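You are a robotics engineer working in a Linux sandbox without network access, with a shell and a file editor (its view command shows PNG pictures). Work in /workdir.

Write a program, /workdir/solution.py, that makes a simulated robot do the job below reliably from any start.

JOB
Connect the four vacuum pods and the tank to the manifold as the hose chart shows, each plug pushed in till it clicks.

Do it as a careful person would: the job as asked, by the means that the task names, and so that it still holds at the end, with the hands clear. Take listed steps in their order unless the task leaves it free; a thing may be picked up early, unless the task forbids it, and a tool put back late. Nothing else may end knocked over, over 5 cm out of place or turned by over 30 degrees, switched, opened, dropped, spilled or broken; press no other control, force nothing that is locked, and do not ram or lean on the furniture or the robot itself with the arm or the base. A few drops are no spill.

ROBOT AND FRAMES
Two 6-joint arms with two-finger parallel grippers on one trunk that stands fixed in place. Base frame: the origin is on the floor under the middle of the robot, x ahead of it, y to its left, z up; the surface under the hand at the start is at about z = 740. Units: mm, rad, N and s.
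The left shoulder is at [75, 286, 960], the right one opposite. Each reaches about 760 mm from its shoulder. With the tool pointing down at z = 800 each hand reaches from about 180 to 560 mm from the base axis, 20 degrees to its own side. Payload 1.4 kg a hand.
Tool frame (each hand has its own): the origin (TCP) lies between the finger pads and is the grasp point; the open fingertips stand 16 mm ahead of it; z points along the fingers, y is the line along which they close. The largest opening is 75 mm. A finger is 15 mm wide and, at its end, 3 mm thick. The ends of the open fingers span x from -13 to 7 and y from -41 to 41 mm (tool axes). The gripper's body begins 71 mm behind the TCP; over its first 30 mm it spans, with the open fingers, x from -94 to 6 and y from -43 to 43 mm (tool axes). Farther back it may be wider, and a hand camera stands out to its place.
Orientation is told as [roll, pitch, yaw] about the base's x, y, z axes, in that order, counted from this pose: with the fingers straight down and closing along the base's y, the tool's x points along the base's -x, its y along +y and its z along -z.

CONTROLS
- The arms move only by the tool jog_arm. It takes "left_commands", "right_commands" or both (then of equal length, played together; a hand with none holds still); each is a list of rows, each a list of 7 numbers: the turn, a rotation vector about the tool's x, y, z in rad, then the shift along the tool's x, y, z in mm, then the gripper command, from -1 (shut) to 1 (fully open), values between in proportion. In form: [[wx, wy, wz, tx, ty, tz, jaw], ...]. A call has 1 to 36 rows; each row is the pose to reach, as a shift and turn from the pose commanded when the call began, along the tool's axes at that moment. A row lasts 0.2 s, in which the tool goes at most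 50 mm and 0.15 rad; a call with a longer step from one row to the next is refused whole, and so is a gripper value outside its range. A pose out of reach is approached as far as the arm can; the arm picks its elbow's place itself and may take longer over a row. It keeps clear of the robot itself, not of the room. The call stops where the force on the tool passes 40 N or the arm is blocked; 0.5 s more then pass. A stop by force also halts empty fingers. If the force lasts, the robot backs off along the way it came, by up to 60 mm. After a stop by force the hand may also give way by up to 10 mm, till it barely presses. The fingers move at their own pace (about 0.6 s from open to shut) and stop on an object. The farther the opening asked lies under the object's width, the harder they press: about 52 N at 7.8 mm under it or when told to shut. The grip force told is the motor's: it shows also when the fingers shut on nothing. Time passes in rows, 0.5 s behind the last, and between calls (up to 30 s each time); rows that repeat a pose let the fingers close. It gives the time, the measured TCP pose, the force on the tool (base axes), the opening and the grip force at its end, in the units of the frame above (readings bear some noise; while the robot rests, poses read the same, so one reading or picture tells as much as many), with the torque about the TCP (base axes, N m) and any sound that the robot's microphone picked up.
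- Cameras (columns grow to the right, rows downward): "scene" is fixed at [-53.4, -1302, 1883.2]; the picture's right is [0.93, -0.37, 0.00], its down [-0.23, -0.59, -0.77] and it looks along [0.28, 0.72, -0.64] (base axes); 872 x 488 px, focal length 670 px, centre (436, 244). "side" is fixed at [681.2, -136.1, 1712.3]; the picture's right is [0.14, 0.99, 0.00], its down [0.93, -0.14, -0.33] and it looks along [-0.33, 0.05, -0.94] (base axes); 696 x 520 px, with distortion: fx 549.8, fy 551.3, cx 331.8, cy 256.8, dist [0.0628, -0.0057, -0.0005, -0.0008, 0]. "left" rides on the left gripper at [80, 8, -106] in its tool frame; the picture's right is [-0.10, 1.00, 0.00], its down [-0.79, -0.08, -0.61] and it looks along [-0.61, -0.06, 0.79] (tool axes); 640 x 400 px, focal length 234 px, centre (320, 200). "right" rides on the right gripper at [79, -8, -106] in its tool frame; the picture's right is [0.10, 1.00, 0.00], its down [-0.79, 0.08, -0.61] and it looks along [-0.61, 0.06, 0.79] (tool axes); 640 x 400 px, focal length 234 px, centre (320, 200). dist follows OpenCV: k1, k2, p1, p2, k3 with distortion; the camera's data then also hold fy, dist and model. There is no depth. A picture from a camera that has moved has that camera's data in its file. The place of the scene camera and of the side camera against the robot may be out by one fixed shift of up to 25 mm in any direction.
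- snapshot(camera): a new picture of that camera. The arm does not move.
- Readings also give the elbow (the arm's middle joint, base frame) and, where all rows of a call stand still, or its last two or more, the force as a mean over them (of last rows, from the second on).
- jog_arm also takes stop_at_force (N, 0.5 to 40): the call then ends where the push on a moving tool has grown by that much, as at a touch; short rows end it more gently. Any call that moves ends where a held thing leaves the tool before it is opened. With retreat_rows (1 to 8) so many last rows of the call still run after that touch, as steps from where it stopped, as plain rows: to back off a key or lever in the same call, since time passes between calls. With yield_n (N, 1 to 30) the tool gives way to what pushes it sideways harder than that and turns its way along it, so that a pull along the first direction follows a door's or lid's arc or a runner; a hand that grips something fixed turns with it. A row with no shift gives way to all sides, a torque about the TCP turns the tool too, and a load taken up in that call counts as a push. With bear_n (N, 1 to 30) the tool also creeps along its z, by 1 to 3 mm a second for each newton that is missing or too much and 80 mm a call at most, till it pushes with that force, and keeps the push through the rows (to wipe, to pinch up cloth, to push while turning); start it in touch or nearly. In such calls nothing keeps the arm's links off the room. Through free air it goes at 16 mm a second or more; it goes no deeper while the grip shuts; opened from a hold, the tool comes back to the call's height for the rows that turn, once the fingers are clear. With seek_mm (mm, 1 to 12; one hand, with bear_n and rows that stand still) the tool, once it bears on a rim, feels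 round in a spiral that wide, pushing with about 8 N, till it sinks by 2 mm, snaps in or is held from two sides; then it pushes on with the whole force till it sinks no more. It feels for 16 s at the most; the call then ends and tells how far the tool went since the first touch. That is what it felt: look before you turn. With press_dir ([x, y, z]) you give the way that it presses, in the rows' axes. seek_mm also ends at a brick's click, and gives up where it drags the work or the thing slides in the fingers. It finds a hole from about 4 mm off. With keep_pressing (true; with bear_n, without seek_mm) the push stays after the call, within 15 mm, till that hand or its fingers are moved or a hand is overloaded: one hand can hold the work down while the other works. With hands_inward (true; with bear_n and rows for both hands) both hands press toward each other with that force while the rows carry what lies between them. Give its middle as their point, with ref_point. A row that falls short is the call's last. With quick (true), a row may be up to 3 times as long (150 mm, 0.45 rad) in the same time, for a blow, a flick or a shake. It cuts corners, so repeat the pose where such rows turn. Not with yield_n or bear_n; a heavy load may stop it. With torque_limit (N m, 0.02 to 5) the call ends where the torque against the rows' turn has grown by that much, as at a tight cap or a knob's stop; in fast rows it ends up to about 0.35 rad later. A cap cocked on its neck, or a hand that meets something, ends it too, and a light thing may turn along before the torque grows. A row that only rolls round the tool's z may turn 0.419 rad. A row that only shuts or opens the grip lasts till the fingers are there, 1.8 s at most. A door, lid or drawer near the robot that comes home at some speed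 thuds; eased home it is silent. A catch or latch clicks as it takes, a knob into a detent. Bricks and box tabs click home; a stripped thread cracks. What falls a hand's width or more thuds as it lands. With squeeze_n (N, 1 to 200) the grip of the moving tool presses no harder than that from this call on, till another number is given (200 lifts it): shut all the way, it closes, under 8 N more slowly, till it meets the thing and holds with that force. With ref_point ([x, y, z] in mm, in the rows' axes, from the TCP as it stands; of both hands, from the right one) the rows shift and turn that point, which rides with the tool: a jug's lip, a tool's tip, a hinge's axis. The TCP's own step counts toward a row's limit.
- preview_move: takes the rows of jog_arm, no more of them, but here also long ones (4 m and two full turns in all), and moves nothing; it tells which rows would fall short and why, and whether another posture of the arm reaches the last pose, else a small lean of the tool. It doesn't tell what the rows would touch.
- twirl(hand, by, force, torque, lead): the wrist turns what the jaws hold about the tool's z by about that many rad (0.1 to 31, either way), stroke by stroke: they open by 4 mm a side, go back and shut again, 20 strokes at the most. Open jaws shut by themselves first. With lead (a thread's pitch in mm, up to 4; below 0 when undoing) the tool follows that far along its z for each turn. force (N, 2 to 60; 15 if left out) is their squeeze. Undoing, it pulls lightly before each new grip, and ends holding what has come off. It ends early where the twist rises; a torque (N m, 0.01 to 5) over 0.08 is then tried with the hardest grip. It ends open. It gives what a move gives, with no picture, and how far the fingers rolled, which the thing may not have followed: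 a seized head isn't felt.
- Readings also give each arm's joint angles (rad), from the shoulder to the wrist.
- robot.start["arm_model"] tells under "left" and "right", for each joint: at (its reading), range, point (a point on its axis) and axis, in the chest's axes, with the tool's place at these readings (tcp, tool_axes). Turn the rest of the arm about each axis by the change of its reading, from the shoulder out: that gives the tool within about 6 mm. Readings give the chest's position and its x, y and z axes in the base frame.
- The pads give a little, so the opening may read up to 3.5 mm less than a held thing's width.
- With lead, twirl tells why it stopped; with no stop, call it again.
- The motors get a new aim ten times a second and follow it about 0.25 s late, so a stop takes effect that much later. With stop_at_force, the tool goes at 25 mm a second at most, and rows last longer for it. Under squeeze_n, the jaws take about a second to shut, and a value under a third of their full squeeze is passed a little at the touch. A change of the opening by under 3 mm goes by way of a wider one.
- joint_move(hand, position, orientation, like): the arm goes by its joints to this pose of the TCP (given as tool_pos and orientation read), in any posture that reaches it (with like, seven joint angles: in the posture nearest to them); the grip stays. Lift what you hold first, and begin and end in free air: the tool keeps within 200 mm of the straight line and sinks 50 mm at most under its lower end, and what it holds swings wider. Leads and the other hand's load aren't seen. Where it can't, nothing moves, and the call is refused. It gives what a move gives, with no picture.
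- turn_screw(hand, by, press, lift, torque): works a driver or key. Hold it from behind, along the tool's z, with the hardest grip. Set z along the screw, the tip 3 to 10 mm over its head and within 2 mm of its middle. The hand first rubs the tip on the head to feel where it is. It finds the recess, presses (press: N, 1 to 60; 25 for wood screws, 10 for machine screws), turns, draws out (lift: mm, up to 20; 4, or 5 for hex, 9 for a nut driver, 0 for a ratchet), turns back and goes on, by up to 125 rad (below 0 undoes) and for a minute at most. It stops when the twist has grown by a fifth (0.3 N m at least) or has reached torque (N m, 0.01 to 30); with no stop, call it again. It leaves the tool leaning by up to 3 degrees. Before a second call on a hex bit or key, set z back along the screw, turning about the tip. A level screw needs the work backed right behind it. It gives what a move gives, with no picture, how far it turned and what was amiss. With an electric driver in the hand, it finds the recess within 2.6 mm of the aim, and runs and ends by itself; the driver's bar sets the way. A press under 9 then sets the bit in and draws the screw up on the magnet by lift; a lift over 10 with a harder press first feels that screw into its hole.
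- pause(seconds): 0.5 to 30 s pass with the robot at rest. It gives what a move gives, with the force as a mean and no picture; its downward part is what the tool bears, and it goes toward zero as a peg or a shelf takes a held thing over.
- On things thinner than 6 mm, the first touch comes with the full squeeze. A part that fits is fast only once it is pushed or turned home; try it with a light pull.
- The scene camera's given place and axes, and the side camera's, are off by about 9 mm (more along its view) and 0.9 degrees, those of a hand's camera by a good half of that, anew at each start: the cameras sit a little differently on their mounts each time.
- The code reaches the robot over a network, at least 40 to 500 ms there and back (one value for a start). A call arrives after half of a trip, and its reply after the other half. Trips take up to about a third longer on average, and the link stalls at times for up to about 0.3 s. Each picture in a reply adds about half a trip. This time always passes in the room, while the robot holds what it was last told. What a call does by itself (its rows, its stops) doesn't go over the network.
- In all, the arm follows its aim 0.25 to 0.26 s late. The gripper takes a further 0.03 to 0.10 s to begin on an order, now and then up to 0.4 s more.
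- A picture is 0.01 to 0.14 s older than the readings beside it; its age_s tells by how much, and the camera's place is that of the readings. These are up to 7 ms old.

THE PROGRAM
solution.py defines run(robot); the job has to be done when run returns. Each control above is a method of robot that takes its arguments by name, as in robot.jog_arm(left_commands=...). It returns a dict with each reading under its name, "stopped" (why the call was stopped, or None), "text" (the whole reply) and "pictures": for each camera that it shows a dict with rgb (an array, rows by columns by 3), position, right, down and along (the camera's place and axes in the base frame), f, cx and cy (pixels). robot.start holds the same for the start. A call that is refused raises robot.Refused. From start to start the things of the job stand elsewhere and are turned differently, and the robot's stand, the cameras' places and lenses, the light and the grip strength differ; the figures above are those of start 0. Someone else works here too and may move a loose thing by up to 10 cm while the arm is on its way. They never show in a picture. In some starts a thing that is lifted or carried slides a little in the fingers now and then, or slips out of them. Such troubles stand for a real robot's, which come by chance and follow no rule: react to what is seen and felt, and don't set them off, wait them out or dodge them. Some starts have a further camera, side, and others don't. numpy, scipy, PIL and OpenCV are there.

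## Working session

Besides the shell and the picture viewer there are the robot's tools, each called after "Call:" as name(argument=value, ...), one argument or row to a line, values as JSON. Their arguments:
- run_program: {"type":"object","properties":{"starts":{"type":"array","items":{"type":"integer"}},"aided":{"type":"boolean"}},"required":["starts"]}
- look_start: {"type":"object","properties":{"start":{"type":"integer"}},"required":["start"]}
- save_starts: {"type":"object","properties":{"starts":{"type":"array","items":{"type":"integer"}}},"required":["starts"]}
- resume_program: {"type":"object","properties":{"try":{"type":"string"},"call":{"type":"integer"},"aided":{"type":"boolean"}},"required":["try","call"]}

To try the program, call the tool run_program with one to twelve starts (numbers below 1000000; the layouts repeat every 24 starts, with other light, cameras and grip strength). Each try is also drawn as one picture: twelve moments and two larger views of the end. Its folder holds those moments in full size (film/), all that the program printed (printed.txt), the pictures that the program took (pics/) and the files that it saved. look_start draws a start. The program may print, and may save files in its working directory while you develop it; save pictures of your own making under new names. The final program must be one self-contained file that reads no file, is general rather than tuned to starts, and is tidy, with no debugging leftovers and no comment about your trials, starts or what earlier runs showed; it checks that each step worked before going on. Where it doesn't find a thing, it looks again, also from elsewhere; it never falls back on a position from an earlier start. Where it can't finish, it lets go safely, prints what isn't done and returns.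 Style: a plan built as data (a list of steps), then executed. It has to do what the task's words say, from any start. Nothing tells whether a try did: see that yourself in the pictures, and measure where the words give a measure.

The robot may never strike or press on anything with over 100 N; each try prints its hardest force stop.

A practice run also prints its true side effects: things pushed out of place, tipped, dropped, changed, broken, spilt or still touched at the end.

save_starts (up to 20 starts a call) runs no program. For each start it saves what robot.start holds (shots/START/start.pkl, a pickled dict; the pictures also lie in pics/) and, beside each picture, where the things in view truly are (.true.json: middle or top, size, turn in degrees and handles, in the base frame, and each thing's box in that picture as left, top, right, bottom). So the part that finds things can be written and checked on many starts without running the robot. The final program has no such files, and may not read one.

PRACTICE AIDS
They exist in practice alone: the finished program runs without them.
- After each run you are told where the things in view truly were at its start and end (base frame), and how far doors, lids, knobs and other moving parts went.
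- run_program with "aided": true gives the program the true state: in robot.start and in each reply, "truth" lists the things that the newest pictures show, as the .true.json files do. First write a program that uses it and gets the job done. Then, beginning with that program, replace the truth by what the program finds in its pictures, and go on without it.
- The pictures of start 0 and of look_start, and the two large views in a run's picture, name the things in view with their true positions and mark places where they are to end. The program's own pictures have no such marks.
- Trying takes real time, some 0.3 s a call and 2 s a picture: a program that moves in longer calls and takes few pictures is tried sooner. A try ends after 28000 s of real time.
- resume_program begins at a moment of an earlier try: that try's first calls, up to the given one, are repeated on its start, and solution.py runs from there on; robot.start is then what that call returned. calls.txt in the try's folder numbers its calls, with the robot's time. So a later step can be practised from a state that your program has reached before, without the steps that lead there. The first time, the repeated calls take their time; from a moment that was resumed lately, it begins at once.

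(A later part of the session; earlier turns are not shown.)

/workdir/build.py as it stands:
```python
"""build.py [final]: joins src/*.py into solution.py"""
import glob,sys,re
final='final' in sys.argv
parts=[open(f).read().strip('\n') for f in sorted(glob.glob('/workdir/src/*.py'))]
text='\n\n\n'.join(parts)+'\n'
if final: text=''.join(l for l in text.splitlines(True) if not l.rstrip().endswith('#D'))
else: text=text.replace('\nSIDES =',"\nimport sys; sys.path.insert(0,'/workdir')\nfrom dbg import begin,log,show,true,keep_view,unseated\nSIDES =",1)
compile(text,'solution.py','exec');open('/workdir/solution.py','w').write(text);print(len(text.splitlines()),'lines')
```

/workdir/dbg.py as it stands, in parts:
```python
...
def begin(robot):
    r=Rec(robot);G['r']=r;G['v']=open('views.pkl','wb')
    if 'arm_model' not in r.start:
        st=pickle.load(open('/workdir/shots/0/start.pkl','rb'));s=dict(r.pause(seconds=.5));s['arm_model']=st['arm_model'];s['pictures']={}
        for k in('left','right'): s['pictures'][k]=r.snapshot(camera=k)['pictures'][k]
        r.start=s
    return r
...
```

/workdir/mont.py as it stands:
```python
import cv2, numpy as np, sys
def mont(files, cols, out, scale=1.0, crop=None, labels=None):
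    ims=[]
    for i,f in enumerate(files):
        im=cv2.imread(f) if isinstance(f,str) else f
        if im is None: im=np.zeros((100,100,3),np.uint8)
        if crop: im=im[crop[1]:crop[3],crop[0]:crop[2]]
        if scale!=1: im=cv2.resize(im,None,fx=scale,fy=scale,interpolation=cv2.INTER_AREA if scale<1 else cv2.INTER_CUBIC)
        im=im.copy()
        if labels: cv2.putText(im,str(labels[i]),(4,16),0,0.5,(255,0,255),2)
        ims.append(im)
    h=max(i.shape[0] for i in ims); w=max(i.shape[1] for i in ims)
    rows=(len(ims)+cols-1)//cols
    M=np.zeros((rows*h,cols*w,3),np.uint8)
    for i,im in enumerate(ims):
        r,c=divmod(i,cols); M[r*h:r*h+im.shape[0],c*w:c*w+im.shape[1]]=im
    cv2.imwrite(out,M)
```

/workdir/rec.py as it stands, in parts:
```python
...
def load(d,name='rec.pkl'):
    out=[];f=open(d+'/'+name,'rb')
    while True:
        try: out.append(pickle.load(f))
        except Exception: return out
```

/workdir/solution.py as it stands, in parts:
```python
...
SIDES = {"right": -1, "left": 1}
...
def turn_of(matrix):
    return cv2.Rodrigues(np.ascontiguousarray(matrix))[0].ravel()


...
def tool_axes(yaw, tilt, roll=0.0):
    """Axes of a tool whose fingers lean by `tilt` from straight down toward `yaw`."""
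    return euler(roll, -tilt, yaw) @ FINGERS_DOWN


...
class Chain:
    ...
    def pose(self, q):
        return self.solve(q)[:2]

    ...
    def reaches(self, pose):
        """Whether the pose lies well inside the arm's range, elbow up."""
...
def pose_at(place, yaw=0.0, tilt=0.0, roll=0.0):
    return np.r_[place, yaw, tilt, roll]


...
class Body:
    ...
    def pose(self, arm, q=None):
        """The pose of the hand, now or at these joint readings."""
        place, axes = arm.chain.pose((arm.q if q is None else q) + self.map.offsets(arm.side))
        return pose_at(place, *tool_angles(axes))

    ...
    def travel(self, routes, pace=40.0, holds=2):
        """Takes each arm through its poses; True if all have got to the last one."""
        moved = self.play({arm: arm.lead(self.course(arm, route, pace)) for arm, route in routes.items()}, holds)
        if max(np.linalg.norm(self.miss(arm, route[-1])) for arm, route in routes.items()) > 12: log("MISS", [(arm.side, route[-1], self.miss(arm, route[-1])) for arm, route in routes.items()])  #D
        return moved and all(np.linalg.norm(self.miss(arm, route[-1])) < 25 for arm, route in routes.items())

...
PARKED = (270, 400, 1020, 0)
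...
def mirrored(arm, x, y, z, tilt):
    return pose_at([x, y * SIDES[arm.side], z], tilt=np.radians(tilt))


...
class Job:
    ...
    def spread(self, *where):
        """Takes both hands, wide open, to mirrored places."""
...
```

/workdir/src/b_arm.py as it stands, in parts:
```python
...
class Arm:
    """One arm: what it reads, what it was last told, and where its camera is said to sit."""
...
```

```bash
cd /workdir && cat > exp/edge2.py <<'E'


def run(robot):
    import re,pickle
    robot=begin(robot)
    job=Job(robot);body=job.body;out=[]
    rng=np.random.default_rng(int(abs(robot.start['right_tool_pos'][0])*1000+abs(robot.start['left_tool_pos'][1])*10))
    job.spread(*PARKED)
    for arm in job.arms:
      s=SIDES[arm.side]
      job.spread(*PARKED)
      body.travel({a:[pose_at([350,200*SIDES[a.side],900])] if a is arm else [mirrored(a,300,480,1020,0)] for a in job.arms})
      o,oa=arm.chain.pose(arm.aim);n=0
      while n<330:
        y=s*rng.uniform(-200,520);z=rng.choice([rng.uniform(745,765),rng.uniform(765,860)])
        yaw=rng.uniform(-2.3,2.3) if rng.random()<.5 else rng.choice([-1,1])*rng.uniform(.3,1.9)
        tilt=rng.choice([rng.uniform(-.7,.75),.61,.15]);roll=rng.choice([0,rng.uniform(-.6,.6)]);op=rng.choice([10,28,50])
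        if not(arm.chain.reaches(np.r_[200,y,z,yaw,tilt,roll]) and arm.chain.reaches(np.r_[280,y,z,yaw,tilt,roll])): continue
        xs=list(range(262,137,-4))
        poses=[np.r_[360,(y+200*s)/2,880,yaw/2,tilt/2,0],np.r_[340,y,z+30,yaw,tilt,roll],np.r_[300,y,z,yaw,tilt,roll]]+[np.r_[x,y,z,yaw,tilt,roll] for x in xs]
        rows=[np.r_[turn_of(oa.T@tool_axes(*q[3:])),(q[:3]-o)@oa,2*op/75-1].tolist() for q in poses]
        try: r=robot.preview_move(**{arm.side+'_commands':rows})['text']
        except robot.Refused as e: r='REF '+str(e)
        out.append((arm.side,op,np.array(poses),r));n+=1
    pickle.dump(out,open('edge.pkl','wb'))
E
python build.py && cat exp/edge2.py >> solution.py
```

```text
1649 lines
```

Call:
run_program(
  starts=[47,3,1,27],
  aided=true,
)

```text
start 47: the program ran to its end; ended at 67 s after 665 calls; force stops 0; side effects: none; picture: runs/031_start47/film.png
truly, at the start (base frame, mm): red hose middle [288.0, -16.0, 744.0]; red hose plug middle [261.0, 244.0, 747.0], turned 98.0 degrees; red hose plug middle [315.0, -277.0, 747.0], turned 91.0 degrees; yellow hose middle [200.0, 57.0, 744.0]; yellow hose plug middle [213.0, 318.0, 747.0], turned 10.0 degrees; yellow hose plug middle [186.0, -205.0, 747.0], turned 144.0 degrees; green hose middle [378.0, 106.0, 744.0]; green hose plug middle [370.0, 368.0, 747.0], turned 132.0 degrees; green hose plug middle [386.0, -156.0, 747.0], turned 62.0 degrees; blue hose middle [312.0, 212.0, 744.0]; blue hose plug middle [300.0, 473.0, 747.0], turned 54.0 degrees; blue hose plug middle [324.0, -50.0, 747.0], turned 118.0 degrees; black hose middle [236.0, 172.0, 744.0]; black hose plug middle [225.0, 434.0, 747.0], turned 130.0 degrees; black hose plug middle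 [247.0, -89.0, 747.0], turned 65.0 degrees; hose chart middle [634.0, 139.0, 873.0], turned -83.0 degrees
truly, at the end (base frame, mm): red hose middle [288.0, -16.0, 744.0]; red hose plug middle [261.0, 244.0, 747.0], turned 98.0 degrees; red hose plug middle [315.0, -277.0, 747.0], turned 91.0 degrees; yellow hose middle [200.0, 57.0, 744.0]; yellow hose plug middle [213.0, 318.0, 747.0], turned 10.0 degrees; yellow hose plug middle [186.0, -205.0, 747.0], turned 144.0 degrees; green hose middle [378.0, 106.0, 744.0]; green hose plug middle [370.0, 368.0, 747.0], turned 132.0 degrees; green hose plug middle [386.0, -156.0, 747.0], turned 62.0 degrees; blue hose middle [312.0, 212.0, 744.0]; blue hose plug middle [300.0, 473.0, 747.0], turned 54.0 degrees; blue hose plug middle [324.0, -50.0, 747.0], turned 118.0 degrees; black hose middle [236.0, 172.0, 744.0]; black hose plug middle [225.0, 434.0, 747.0], turned 130.0 degrees; black hose plug middle [247.0, -89.0, 747.0], turned 65.0 degrees; hose chart middle [634.0, 139.0, 873.0], turned -83.0 degrees

start 3: the program ran to its end; ended at 279 s after 665 calls; force stops 0; side effects: none; picture: runs/031_start3/film.png
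truly, at the start (base frame, mm): red hose middle [305.0, -66.0, 744.0]; red hose plug middle [292.0, 196.0, 747.0], turned 98.0 degrees; red hose plug middle [318.0, -327.0, 747.0], turned 85.0 degrees; yellow hose middle [242.0, -136.0, 744.0]; yellow hose plug middle [184.0, 120.0, 747.0], turned 26.0 degrees; yellow hose plug middle [299.0, -391.0, 747.0], turned 160.0 degrees; green hose middle [378.0, -47.0, 744.0]; green hose plug middle [393.0, 214.0, 747.0], turned 90.0 degrees; green hose plug middle [368.0, -309.0, 747.0], turned 97.0 degrees; blue hose middle [361.0, 156.0, 745.0]; blue hose plug middle [338.0, 417.0, 747.0], turned 103.0 degrees; blue hose plug middle [396.0, -103.0, 748.0], turned -78.0 degrees; black hose middle [323.0, 152.0, 744.0]; black hose plug middle [302.0, 413.0, 747.0], turned 134.0 degrees; black hose plug middle [343.0, -109.0, 747.0], turned 65.0 degrees; hose chart middle [647.0, 43.0, 873.0], turned -85.0 degrees
truly, at the end (base frame, mm): red hose middle [305.0, -66.0, 744.0]; red hose plug middle [292.0, 196.0, 747.0], turned 98.0 degrees; red hose plug middle [318.0, -327.0, 747.0], turned 85.0 degrees; yellow hose middle [242.0, -136.0, 744.0]; yellow hose plug middle [184.0, 120.0, 747.0], turned 26.0 degrees; yellow hose plug middle [299.0, -391.0, 747.0], turned 160.0 degrees; green hose middle [378.0, -47.0, 744.0]; green hose plug middle [393.0, 214.0, 747.0], turned 90.0 degrees; green hose plug middle [368.0, -309.0, 747.0], turned 97.0 degrees; blue hose middle [361.0, 156.0, 745.0]; blue hose plug middle [338.0, 417.0, 747.0], turned 103.0 degrees; blue hose plug middle [396.0, -103.0, 748.0], turned -78.0 degrees; black hose middle [323.0, 152.0, 744.0]; black hose plug middle [302.0, 413.0, 747.0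], turned 134.0 degrees; black hose plug middle [343.0, -109.0, 747.0], turned 65.0 degrees; hose chart middle [647.0, 43.0, 873.0], turned -85.0 degrees

start 1: the program ran to its end; ended at 226 s after 665 calls; force stops 0; side effects: none; picture: runs/031_start1/film.png
truly, at the start (base frame, mm): red hose middle [320.0, 62.0, 747.0]; red hose plug middle [379.0, 317.0, 747.0], turned 80.0 degrees; red hose plug middle [263.0, -194.0, 747.0], turned -96.0 degrees; yellow hose middle [235.0, -84.0, 744.0]; yellow hose plug middle [206.0, 176.0, 747.0], turned 34.0 degrees; yellow hose plug middle [264.0, -345.0, 747.0], turned 155.0 degrees; green hose middle [366.0, -62.0, 744.0]; green hose plug middle [372.0, 199.0, 747.0], turned 100.0 degrees; green hose plug middle [363.0, -324.0, 747.0], turned 71.0 degrees; blue hose middle [333.0, -34.0, 744.0]; blue hose plug middle [315.0, 227.0, 747.0], turned 73.0 degrees; blue hose plug middle [320.0, -294.0, 747.0], turned 120.0 degrees; black hose middle [277.0, 89.0, 745.0]; black hose plug middle [279.0, 345.0, 747.0], turned 168.0 degrees; black hose plug middle [351.0, -158.0, 751.0], turned 22.0 degrees; hose chart middle [632.0, -49.0, 873.0], turned -78.0 degrees
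truly, at the end (base frame, mm): red hose middle [320.0, 62.0, 747.0]; red hose plug middle [379.0, 317.0, 747.0], turned 80.0 degrees; red hose plug middle [263.0, -194.0, 747.0], turned -96.0 degrees; yellow hose middle [235.0, -84.0, 744.0]; yellow hose plug middle [206.0, 176.0, 747.0], turned 34.0 degrees; yellow hose plug middle [264.0, -345.0, 747.0], turned 155.0 degrees; green hose middle [366.0, -62.0, 744.0]; green hose plug middle [372.0, 199.0, 747.0], turned 100.0 degrees; green hose plug middle [363.0, -324.0, 747.0], turned 71.0 degrees; blue hose middle [333.0, -34.0, 744.0]; blue hose plug middle [315.0, 227.0, 747.0], turned 73.0 degrees; blue hose plug middle [320.0, -294.0, 747.0], turned 120.0 degrees; black hose middle [277.0, 89.0, 745.0]; black hose plug middle [279.0, 345.0, 747.0], turned 168.0 degrees; black hose plug middle [351.0, -158.0, 751.0], turned 22.0 degrees; filter pack middle [680.0, 320.0, 760.0], turned -92.0 degrees

start 27: the program ran to its end; ended at 137 s after 665 calls; force stops 0; side effects: none; picture: runs/031_start27/film.png
truly, at the start (base frame, mm): red hose middle [305.0, -66.0, 744.0]; red hose plug middle [292.0, 196.0, 747.0], turned 98.0 degrees; red hose plug middle [318.0, -327.0, 747.0], turned 85.0 degrees; yellow hose middle [242.0, -136.0, 744.0]; yellow hose plug middle [184.0, 120.0, 747.0], turned 26.0 degrees; yellow hose plug middle [299.0, -391.0, 747.0], turned 160.0 degrees; green hose middle [378.0, -47.0, 744.0]; green hose plug middle [393.0, 214.0, 747.0], turned 90.0 degrees; green hose plug middle [368.0, -309.0, 747.0], turned 97.0 degrees; blue hose middle [361.0, 156.0, 745.0]; blue hose plug middle [338.0, 417.0, 747.0], turned 103.0 degrees; blue hose plug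 middle [396.0, -103.0, 748.0], turned -78.0 degrees; black hose middle [323.0, 152.0, 744.0]; black hose plug middle [302.0, 413.0, 747.0], turned 134.0 degrees; black hose plug middle [343.0, -109.0, 747.0], turned 65.0 degrees; hose chart middle [647.0, 43.0, 873.0], turned -85.0 degrees
truly, at the end (base frame, mm): red hose middle [305.0, -66.0, 744.0]; red hose plug middle [292.0, 196.0, 747.0], turned 98.0 degrees; red hose plug middle [318.0, -327.0, 747.0], turned 85.0 degrees; yellow hose middle [242.0, -136.0, 744.0]; yellow hose plug middle [299.0, -391.0, 747.0], turned 160.0 degrees; green hose middle [378.0, -47.0, 744.0]; green hose plug middle [393.0, 214.0, 747.0], turned 90.0 degrees; green hose plug middle [368.0, -309.0, 747.0], turned 97.0 degrees; blue hose middle [361.0, 156.0, 745.0]; blue hose plug middle [338.0, 417.0, 747.0], turned 103.0 degrees; blue hose plug middle [396.0, -103.0, 748.0], turned -78.0 degrees; black hose middle [323.0, 152.0, 744.0]; black hose plug middle [302.0, 413.0, 747.0], turned 134.0 degrees; black hose plug middle [343.0, -109.0, 747.0], turned 65.0 degrees; hose chart middle [647.0, 43.0, 873.0], turned -85.0 degrees; filter pack middle [680.0, 370.0, 760.0], turned -92.0 degrees
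```

```bash
cd /workdir; python build.py; cat > t53.py <<'E'
from off import *
import pickle,glob,re
D=[]
why=Counter()
for f in glob.glob('runs/031*/edge.pkl'):
    for side,op,poses,r in pickle.load(open(f,'rb')):
        m=re.search(r'\(row (\d+): ([^;]*); short by ([\d.]+) mm and ([\d.]+) rad',r)
        if not m: why[r[:60]]+=1; D.append((side,op,poses[-1],'free',0)) if 'short' not in r and 'REF' not in r else 0; continue
        k=int(m[1]);why[m[2],min(k,4)]+=1
        if k>=4 and 'body' in m[2]: D.append((side,op,poses[k-1],'hit',float(m[3])))
print(why)
pickle.dump(D,open('edge2.pkl','wb'))
H=np.array([np.r_[d[2],d[1],d[4],SIDES[d[0]]] for d in D if d[3]=='hit'])
print(len(H),np.percentile(H[:,7],[5,25,50,75,95]))
E
python t53.py
```

```text
1649 lines
Counter({("the arm would meet the robot's body", 4): 2248, ("the arm would meet the robot's body", 3): 150, 'every row is in reach': 121, ('joint 4 at its end (1 is at the shoulder)', 2): 68, ("the arm can't take that pose from this posture", 2): 48, ('joint 6 at its end (1 is at the shoulder)', 4): 4, ('joint 4 at its end (1 is at the shoulder)', 1): 1})
2248 [ 3.00  4.00  5.00  6.00 22.00]
```

```bash
cd /workdir && cat > t54.py <<'E'
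from off import *
import pickle
from scipy.optimize import least_squares
D=pickle.load(open('edge2.pkl','rb'))
st=pickle.load(open('shots/23/start.pkl','rb'));arms={s:Arm(st,s) for s in SIDES}
for a in arms.values(): print(a.camera_place, a.camera_axes.round(2))
H=[d for d in D if d[3]=='hit' and d[4]<8]
P=np.array([d[2] for d in H]);P[:,0]+=np.array([d[4] for d in H])
S=np.array([SIDES[d[0]] for d in H]);OP=np.array([d[1] for d in H])
P[:,[1,3,5]]*=S[:,None]   # mirrored to left
R=np.array([tool_axes(*p[3:]) for p in P])
pickle.dump((P,OP,R),open('edge3.pkl','wb'))
# table: boundary x vs yaw,tilt for low z, roll 0, by y band
for lo,hi in((-200,-70),(-70,70),(70,200),(200,400),(400,520)):
    print('y',lo,hi)
    m=(P[:,1]>lo)&(P[:,1]<=hi)&(P[:,2]<775)&(P[:,5]==0)
    for t0,t1 in((-.7,-.35),(-.35,0),(0,.3),(.3,.76)):
        o=[]
        for a in np.arange(-2.25,2.3,.3):
            k=m&(P[:,4]>t0)&(P[:,4]<=t1)&(abs(P[:,3]-a)<.15)
            o.append('%4.0f'%np.median(P[k,0]) if k.any() else '   .')
        print('%5.2f'%t0,*o)
E
python t54.py
```

```text
[  80.07   -7.20 -105.96] [[ 0.10 -0.79 -0.61]
 [ 1.00  0.08  0.06]
 [ 0.00 -0.61  0.79]]
[  79.28    7.44 -107.55] [[-0.10 -0.79 -0.61]
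 [ 1.00 -0.08 -0.06]
 [ 0.00 -0.61  0.79]]
y -200 -70
-0.70    .    .    .    .    .    .    .    .    .    .    .    .    .    .    .    .
-0.35    .  252    .  225    .    .    .    .    .    .  201    .    .    .    .    .
 0.00    .  248  240  229  226  258  267  183    .  261  258    .    .    .    .    .
 0.30    .  237  230  233  238  267    .    .    .    .    .    .    .    .    .    .
y -70 70
-0.70  266    .  234  222    .    .    .    .    .  176  196    .    .    .    .    .
-0.35    .  247  228    .    .    .    .    .    .  180    .    .    .    .    .    .
 0.00  264  246  238  229  228  236  213  184  269  263  258    .    .    .    .    .
 0.30    .    .  230  233  244  267    .    .    .    .    .    .    .    .    .    .
y 70 200
-0.70    .  241  232  220  211  191  175    .  148    .  191  206    .    .    .    .
-0.35    .  267    .  226  219  207    .  164  160    .  205    .  224    .    .    .
 0.00    .  246  228  228  227  246    .  269    .    .  258  234  228    .    .    .
 0.30    .  237  228  236  238  269    .    .    .    .  269    .    .    .    .    .
y 200 400
-0.70    .  245  238  222  208  193  185    .    .  184  202  209  221  231  254    .
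-0.35    .  255  242  226  220  212  194    .    .    .  211  213  223  234  266    .
 0.00  266    .  229  229  226  247  210  219    .  261  254  238  228  232    .    .
 0.30    .  246  234  233  238    .  233    .    .    .  264  262  234    .    .    .
y 400 520
-0.70    .    .    .  221    .    .  167    .    .    .    .    .  218    .    .    .
-0.35    .    .    .    .    .  203  180  170  154  153  197  208    .    .    .  264
 0.00    .    .    .  229  212  212  206  232  180  172  259  234  216  181  236    .
 0.30    .    .    .    .    .  188  229  213  186    .    .  242  200  176  210    .
```

```bash
cd /workdir && cat > t55.py <<'E'
from off import *
import pickle
from scipy.optimize import least_squares
P,OP,R=pickle.load(open('edge3.pkl','rb'))
def box(p,lo,hi):
    d=np.abs(p-(lo+hi)/2)-(hi-lo)/2
    return np.linalg.norm(np.maximum(d,0),axis=-1)+np.minimum(d.max(-1),0)
def cyl(p,c,r,z1):
    a=np.hypot(p[...,0]-c[0],p[...,1]-c[1])-r;b=p[...,2]-z1
    return np.hypot(np.maximum(a,0),np.maximum(b,0))+np.minimum(np.maximum(a,b),0)
# hand points: (x,y,z,moves with opening)
PT0=np.array([(6,5,15,1),(6,15,-20,1),(-33,15,-20,1),(6,24,-45,1),(-66,24,-45,1),(6,60,-70,0),(-94,60,-70,0),(6,65,-110,0),(-94,65,-110,0),(-94,40,-160,0),(6,40,-160,0),(105,25,-90,0),(120,25,-130,0),(60,25,-120,0),(70,25,-150,0),(-80,40,-230,0)],float)
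B0=np.array([157,846,470,50,1000,0,50])
def dist(v,parts=False):
    pts=v[:3*len(PT0)].reshape(-1,3);X,ZT,Y,rb,zb,xm,rm=v[3*len(PT0):]
    loc=pts[None]+np.outer(OP/2,PT0[:,3])[:,:,None]*[0,1,0]
    loc=np.concatenate([loc,loc*[1,-1,1]],1)
    w=P[:,None,:3]+np.einsum('nij,nkj->nki',R,loc)
    d=np.stack([box(w,np.array([-200,-Y,600]),np.array([X,Y,ZT])),cyl(w,(60,300),rb,zb),cyl(w,(xm,0),rm,2000),cyl(w,(60,-300),rb,zb)],-1)
    return d if parts else d.reshape(len(P),-1).min(1)
v0=np.r_[PT0[:,:3].ravel(),B0];v=v0
for fs in(10,5,2):
    v=least_squares(lambda v:np.r_[dist(v),.05*(v-v0)],v,loss='soft_l1',f_scale=fs,max_nfev=40).x
    r=dist(v);print(np.percentile(r,[1,5,25,50,75,95,99]).round(1))
d=dist(v,True);k=d.reshape(len(P),-1).argmin(1);pt,bd=k//4%len(PT0),k%4
for i,p in enumerate(v[:3*len(PT0)].reshape(-1,3)): print(i,p.round(0),PT0[i,3],[int(((pt==i)&(bd==b)).sum()) for b in range(4)])
print(v[3*len(PT0):])
for i in np.argsort(-np.abs(r))[:25]: print(P[i].round(2),OP[i],r[i].round(0),pt[i],bd[i])
pickle.dump(v,open('edgefit.pkl','wb'))
E
OMP_NUM_THREADS=1 python t55.py
```

```text
[-13.10  -7.10  -2.50  -0.10   1.90   8.60  13.40]
[-12.80  -6.90  -2.30  -0.10   2.00   8.80  13.60]
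[-12.40  -6.20  -2.10  -0.00   2.00   9.20  14.00]
0 [-1.00 18.00 -4.00] 1.0 [231, 0, 0, 0]
1 [ -1.00  26.00 -25.00] 1.0 [218, 0, 0, 0]
2 [-39.00  26.00 -21.00] 1.0 [31, 0, 0, 0]
3 [ -0.00  30.00 -43.00] 1.0 [132, 0, 0, 0]
4 [-49.00  32.00 -41.00] 1.0 [40, 0, 0, 0]
5 [  1.00  56.00 -55.00] 0.0 [697, 0, 0, 0]
6 [-84.00  56.00 -55.00] 0.0 [176, 0, 0, 0]
7 [-43.00  55.00 -71.00] 0.0 [35, 0, 0, 0]
8 [ -87.00   33.00 -100.00] 0.0 [2, 0, 0, 0]
9 [ -88.00   10.00 -144.00] 0.0 [1, 0, 0, 0]
10 [ -11.00   15.00 -175.00] 0.0 [1, 0, 0, 0]
11 [  76.00   11.00 -118.00] 0.0 [120, 9, 0, 0]
12 [  94.00    0.00 -123.00] 0.0 [244, 41, 0, 0]
13 [  39.00    7.00 -137.00] 0.0 [9, 0, 0, 0]
14 [  75.00    5.00 -123.00] 0.0 [0, 0, 0, 0]
15 [ -80.00   40.00 -230.00] 0.0 [0, 0, 0, 0]
[ 172.42  871.90  442.50   65.98 1000.01  -64.46   94.03]
[259.00 -89.89 749.11  -0.20   0.65  -0.58] 50 -33.0 12 0
[148.00 156.59 753.12   0.15  -0.68   0.00] 50 -28.0 0 0
[146.00 472.03 750.31  -0.22  -0.66   0.43] 28 -28.0 5 0
[158.00  85.39 745.36   0.36  -0.63   0.07] 50 -25.0 0 0
[196.00 102.94 750.76  -0.86  -0.45   0.40] 10 -24.0 5 0
[149.00 162.63 755.24   0.09  -0.63  -0.00] 10 -23.0 0 0
[159.00 265.01 759.92  -0.06  -0.47   0.47] 50 -23.0 0 0
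[155.00 -54.04 758.88  -0.00  -0.43  -0.51] 28 -22.0 0 0
[212.00  43.37 752.27  -1.01  -0.55   0.54] 50 -20.0 5 0
[228.00 325.38 848.03   0.61   0.15   0.00] 10 20.0 12 1
[208.00 380.43 829.32  -1.20   0.15  -0.54] 10 19.0 0 0
[206.00 287.77 838.54   1.05   0.12   0.59] 10 18.0 0 0
[207.00 192.50 828.85   1.34   0.03   0.60] 10 18.0 0 0
[208.00  68.54 847.78  -1.37   0.29  -0.56] 10 18.0 0 0
[227.00 419.34 747.87  -2.03  -0.64  -0.46] 50 -18.0 6 0
[228.00 356.50 839.39   0.69   0.07  -0.07] 10 18.0 12 1
[204.00 -64.44 793.20   1.03  -0.61   0.30] 10 17.0 0 0
[218.00 288.01 798.09  -0.16   0.15  -0.00] 10 -17.0 12 1
[158.00 197.16 746.50  -0.14  -0.42  -0.08] 50 -17.0 0 0
[208.00  34.53 844.97  -1.37   0.15  -0.47] 10 17.0 0 0
[184.00 445.78 755.73  -0.58  -0.58   0.42] 10 -17.0 5 0
[216.00 290.67 848.95   0.44   0.07  -0.00] 50 17.0 12 1
[200.00 503.35 856.74   1.39   0.61  -0.58] 28 15.0 12 0
[208.00 180.52 821.46  -1.26   0.15  -0.37] 10 15.0 1 0
[204.00  49.78 853.46  -1.04   0.15  -0.51] 10 15.0 0 0
```

```bash
cd /workdir && cat > t55.py <<'E'
from off import *
import pickle
from scipy.optimize import least_squares
P,OP,R=pickle.load(open('edge3.pkl','rb'))
def box(p,lo,hi):
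    d=np.abs(p-(lo+hi)/2)-(hi-lo)/2
    return np.linalg.norm(np.maximum(d,0),axis=-1)+np.minimum(d.max(-1),0)
def cyl(p,c,r,z1):
    a=np.hypot(p[...,0]-c[0],p[...,1]-c[1])-r;b=p[...,2]-z1
    return np.hypot(np.maximum(a,0),np.maximum(b,0))+np.minimum(np.maximum(a,b),0)
E0=np.array([(6,5,15,1),(6,15,-20,1),(-33,15,-20,1),(6,24,-45,1),(-66,24,-45,1),(6,60,-70,0),(-94,60,-70,0),(95,15,-90,0),(110,15,-130,0),(60,15,-120,0),
 (6,45,10,0),(-10,45,-20,0),(-60,45,-30,0),(6,60,-40,0)],float)
def hand(pts,sub=4):
    loc=pts[None,:,:3]+np.outer(OP/2,pts[:,3])[:,:,None]*[0,1,0]
    return np.concatenate([loc,loc*[1,-1,1]],1)
EDG=[(0,1),(1,3),(0,2),(2,4),(5,6),(7,8),(7,9),(10,11),(11,13),(13,5),(10,12),(12,6)]
def dist(v,parts=False):
    pts=np.c_[v[:3*len(E0)].reshape(-1,3),E0[:,3]];X,ZT,Y,ZB,X2,rb,zb,xm,rm,mg=v[3*len(E0):]
    pts=np.vstack([pts]+[pts[a]*(1-t)+pts[b]*t for a,b in EDG for t in(.33,.67)])
    w=P[:,None,:3]+np.einsum('nij,nkj->nki',R,hand(pts))
    d=np.stack([box(w,np.array([-200,-Y,ZB]),np.array([X,Y,ZT])),cyl(w,(60,300),rb,zb),cyl(w,(xm,0),rm,2000),box(w,np.array([-200,-Y,600]),np.array([X2,Y,ZT]))],-1)-mg
    return d if parts else d.reshape(len(P),-1).min(1)
B0=np.array([157,860,460,790,100,50,1000,0,50,10])
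v0=np.r_[E0[:,:3].ravel(),B0];v=v0
for fs in(8,2):
    v=least_squares(lambda v:np.r_[dist(v),.03*(v-v0)],v,loss='soft_l1',f_scale=fs,max_nfev=30).x
    r=dist(v);print(np.percentile(r,[1,5,25,50,75,95,99]).round(1))
n=len(E0)+2*len(EDG)
d=dist(v,True);k=d.reshape(len(P),-1).argmin(1);pt,bd=k//4%n,k%4
for i,p in enumerate(v[:3*len(E0)].reshape(-1,3)): print(i,p.round(0),E0[i,3],[int(((pt==i)&(bd==b)).sum()) for b in range(4)])
for j,e in enumerate(EDG): print(e,[int((((pt-len(E0))//2==j)&(pt>=len(E0))&(bd==b)).sum()) for b in range(4)])
print(v[3*len(E0):])
for i in np.argsort(-np.abs(r))[:20]: print(P[i].round(2),OP[i],r[i].round(0),pt[i],bd[i])
pickle.dump(v,open('edgefit.pkl','wb'))
E
time OMP_NUM_THREADS=2 python t55.py
```

```text
[-9.70 -3.90 -0.90 -0.10  0.80  4.60  9.00]
[-10.70  -4.20  -0.80  -0.00   0.80   4.00   9.70]
0 [ -2.00  -4.00 -12.00] 1.0 [8, 0, 0, 0]
1 [ -6.00  26.00 -27.00] 1.0 [6, 0, 0, 0]
2 [-33.00  15.00 -20.00] 1.0 [0, 0, 0, 0]
3 [  5.00  28.00 -40.00] 1.0 [27, 0, 0, 0]
4 [-66.00  24.00 -45.00] 1.0 [0, 0, 0, 0]
5 [  4.00  60.00 -62.00] 0.0 [444, 0, 0, 0]
6 [-90.00  61.00 -64.00] 0.0 [125, 0, 0, 0]
7 [  82.00    5.00 -102.00] 0.0 [37, 0, 0, 0]
8 [ 101.00   11.00 -125.00] 0.0 [155, 44, 1, 0]
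9 [  39.00   22.00 -126.00] 0.0 [29, 0, 0, 0]
10 [ 4.00 38.00 16.00] 0.0 [113, 0, 0, 0]
11 [  5.00  44.00 -16.00] 0.0 [80, 0, 0, 0]
12 [-52.00  57.00 -43.00] 0.0 [24, 0, 0, 0]
13 [  4.00  56.00 -42.00] 0.0 [146, 0, 0, 0]
(0, 1) [0, 0, 0, 0]
(1, 3) [4, 0, 0, 0]
(0, 2) [0, 0, 0, 0]
(2, 4) [0, 0, 0, 0]
(5, 6) [57, 0, 0, 0]
(7, 8) [155, 0, 0, 0]
(7, 9) [21, 0, 0, 0]
(10, 11) [123, 0, 0, 0]
(11, 13) [173, 0, 0, 0]
(13, 5) [104, 0, 0, 0]
(10, 12) [73, 0, 0, 0]
(12, 6) [38, 0, 0, 0]
[178.92 870.61 449.25 781.07 100.00  65.78 999.85  -5.72  45.24 -11.37]
[228.00 325.38 848.03   0.61   0.15   0.00] 10 19.0 8 1
[200.00 503.35 856.74   1.39   0.61  -0.58] 28 18.0 7 0
[269.00 248.59 752.35  -2.01  -0.63   0.12] 10 17.0 22 0
[228.00 356.50 839.39   0.69   0.07  -0.07] 10 17.0 8 1
[223.00 432.31 838.99   0.23   0.61   0.00] 28 16.0 7 0
[240.00 357.66 766.68  -0.39   0.61  -0.33] 10 -16.0 27 0
[151.00 510.56 839.07   1.28   0.61   0.04] 10 16.0 7 0
[205.00 348.65 803.36   0.10   0.15   0.00] 28 -16.0 8 1
[218.00 288.01 798.09  -0.16   0.15  -0.00] 10 -15.0 8 1
[216.00 290.67 848.95   0.44   0.07  -0.00] 50 15.0 8 1
[177.00 460.59 804.44   0.62   0.27   0.12] 10 14.0 8 1
[241.00 232.05 857.34  -0.65   0.15   0.43] 28 14.0 8 1
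[232.00 239.44 845.35  -0.35   0.15   0.30] 10 14.0 8 1
[205.00 233.88 777.02  -0.46   0.15  -0.09] 10 -14.0 8 1
[204.00 260.43 839.22   0.29   0.15  -0.00] 50 13.0 31 0
[206.00 472.67 839.43   0.63   0.61   0.25] 50 13.0 7 0
[264.00  -2.68 784.32  -0.86   0.61  -0.00] 28 -13.0 8 0
[ 245.00 -197.58  794.88   -0.92    0.61   -0.12] 28 -13.0 8 0
[ 250.00 -182.99  784.54   -0.98    0.61    0.00] 28 -13.0 8 0
[255.00 -27.79 762.34  -0.94   0.61   0.00] 28 -12.0 8 0
real	3m45.264s
user	3m21.151s
sys	0m28.590s
```

```bash
cd /workdir
cat > t56.py <<'E'
from off import *
import pickle
from scipy.optimize import least_squares
P,OP,R=pickle.load(open('edge3.pkl','rb'))
O=np.array([(4,38,16),(5,44,-16),(4,56,-42),(4,60,-62),(-90,61,-64),(-52,57,-43),(4,38,16)],float)
C=np.array([(39,22,-126),(82,8,-102),(101,11,-125),(101,11,-150)],float)
hull=np.vstack([np.linspace(a,b,5) for L in(O,C) for a,b in zip(L,L[1:])]);hull=np.vstack([hull,hull*[1,-1,1]])
W=P[:,None,:3]+np.einsum('nij,kj->nki',R,hull)
def box(p,lo,hi):
    d=np.abs(p-(lo+hi)/2)-(hi-lo)/2
    return d.max(-1)
def dist(v,parts=False):
    X,ZT,Y,ZB,bx,by,bz,bx2,by2,z2=v
    d=np.stack([box(W,np.array([-200,-Y,ZB]),np.array([X,Y,ZT])),box(W,np.array([-200,300-by,800]),np.array([bx,300+by,1100])),box(W,np.array([-200,300-by2,z2]),np.array([bx2,300+by2,1100]))],-1).min(1)
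    return d if parts else d.min(1)
v=np.array([167,859,440,792,110,45,1000,125,50,930.])
for fs in(8,2):
    v=least_squares(dist,v,loss='soft_l1',f_scale=fs,max_nfev=30).x
    r=dist(v);print(np.percentile(r,[1,5,25,50,75,95,99]).round(1),v)
bd=dist(v,True).argmin(1);print(np.bincount(bd))
for i in np.argsort(-r)[:25]: print(P[i].round(2),r[i].round(0),bd[i])
E
time OMP_NUM_THREADS=1 python t56.py
```

```text
[-17.30  -5.50  -0.60   0.20   0.90   3.50   7.30] [ 167.34  858.49  436.44  795.61   98.73   45.40 1000.00  125.67   31.81  959.53]
[-17.60  -5.70  -0.70   0.00   0.80   3.30   6.90] [ 167.43  858.66  436.45  793.05   98.54   45.05 1000.00  125.35   32.19  959.48]
[1933   35   19]
[269.00 248.59 752.35  -2.01  -0.63   0.12] 20.0 0
[223.00 432.31 838.99   0.23   0.61   0.00] 17.0 0
[200.00 503.35 856.74   1.39   0.61  -0.58] 17.0 1
[154.00 460.48 849.01   1.01   0.61   0.44] 13.0 1
[177.00 460.59 804.44   0.62   0.27   0.12] 12.0 1
[266.00  44.88 745.63  -2.26  -0.37  -0.00] 12.0 0
[266.00  70.79 795.57  -1.73  -0.62   0.45] 9.0 0
[204.00 260.43 839.22   0.29   0.15  -0.00] 9.0 2
[216.00 290.67 848.95   0.44   0.07  -0.00] 9.0 2
[189.00 346.05 757.38   0.57  -0.69  -0.42] 9.0 0
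[236.00 147.50 838.99  -0.64   0.61   0.30] 8.0 0
[232.00 167.46 857.20  -0.65   0.61   0.59] 8.0 0
[213.00 261.84 859.96   1.87  -0.66   0.53] 8.0 0
[266.00 247.41 790.08  -2.23   0.15  -0.00] 8.0 0
[197.00 259.33 846.11   0.35   0.15  -0.00] 8.0 0
[232.00 239.44 845.35  -0.35   0.15   0.30] 8.0 1
[189.00 422.85 837.63   0.58   0.15   0.59] 7.0 2
[186.00 452.78 745.27  -0.88   0.15  -0.56] 7.0 0
[244.00 378.72 758.36   1.54  -0.47  -0.49] 7.0 0
[153.00 451.26 799.40   0.75   0.15  -0.17] 7.0 0
[184.00 445.78 755.73  -0.58  -0.58   0.42] 7.0 0
[143.00 492.71 811.55   1.55   0.61   0.42] 7.0 0
[204.00 514.94 761.51   1.38   0.15   0.00] 6.0 0
[262.00 -61.82 751.14  -1.70   0.15   0.55] 6.0 0
[170.00 467.43 745.97  -0.71   0.15  -0.56] 6.0 0
real	0m32.136s
user	0m29.218s
sys	0m2.749s
```

```bash
cd /workdir && cat tv.py; python tv.py 030/3:247,288,319,581 030/1:254,353,428,522 && grep -h MOVE runs/030_start3/log.txt | sed -n '10,16p' | cut -c1-200
```

```text
"""tv.py 023/1:207,226 ... : the last two bench views before these calls laid flat (robot at the bottom); o = true plugs, line = detections"""
from off import *
k=.5;X,Y=np.meshgrid(np.arange(580,140,-1/k),np.arange(500,-520,-1/k),indexing='ij');W=np.stack([X,Y,0*X+745],-1)
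px=lambda p:(int((500-p[1])*k),int((580-p[0])*k))
ims=[];lab=[]
for a in sys.argv[1:]:
    r,ns=a.split(':');V=views(r.replace('/','_start'))
    for n in map(int,ns.split(',')):
        high=[m for m in V if m<=n+1 and V[m]['gap']>70]
        ms=[max(m for m in high if V[m]['side']==s) for s in SIDES]
        ms=sorted(m for m in high if m>=min(ms)-1-3*0)[-2:] if 0 else ms
        out=np.zeros(X.shape+(3,),np.float32);best=np.full(X.shape,1e9)
        for m in ms:
            v=mkview(V[m]);c=v.at(v.rgb,W);d=np.linalg.norm(W-v.place,axis=-1);ok=np.isfinite(c).all(-1)&(d<best);out[ok]=c[ok];best[ok]=d[ok]
        im=np.clip(out[...,::-1]*215,0,255).astype(np.uint8).copy()
        for t in V[ms[-1]]['truth'] or []:
            if 'plug' in t['name'] and t['centre'][2]<765: cv2.circle(im,px(t['centre']),13,(255,0,255),1)
        ims.append(im);lab.append(f'{r[4:]}:{n} '+','.join(p.replace('POD ','') for p in PORTS if p in v.map.filled))
mont(ims,3,'v/a.png',labels=lab)
247 426 MOVE yellow POD 1 right Plug yellow [184.0 111.0 747.4] yaw 93.8 pitch 0.0 fit 0.69 TO [147.7  39.7   0.0  -0.6] 6.39
263 454 MOVE yellow POD 1 left Plug yellow [330.0 161.0 747.4] yaw 60.0 pitch 0.0 fit 0.72  0.00
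288 498 MOVE yellow B left Plug yellow [191.0 -65.0 747.4] yaw -89.2 pitch 0.0 fit 0.81  2.40
296 514 MOVE yellow B left Plug yellow [191.0 -65.0 747.4] yaw -89.2 pitch 0.0 fit 0.80  7.40
304 530 MOVE yellow B left Piece yellow [190.4 -19.8 747.4] yaw -89.2 pitch 0.0 fit 1.00 TO [89.6 31.3  0.0  0.5] 11.17
319 556 MOVE yellow B right Piece yellow [214.2  -8.0 747.4] yaw -95.4 pitch 0.0 fit 1.00 TO [59.7 -5.7  0.0  0.3] 10.49
328 574 MOVE yellow B left Piece yellow [214.9  55.5 747.4] yaw -86.2 pitch 0.0 fit 1.00 TO [ 61.8 -26.0   0.0   0.3] 11.54
```

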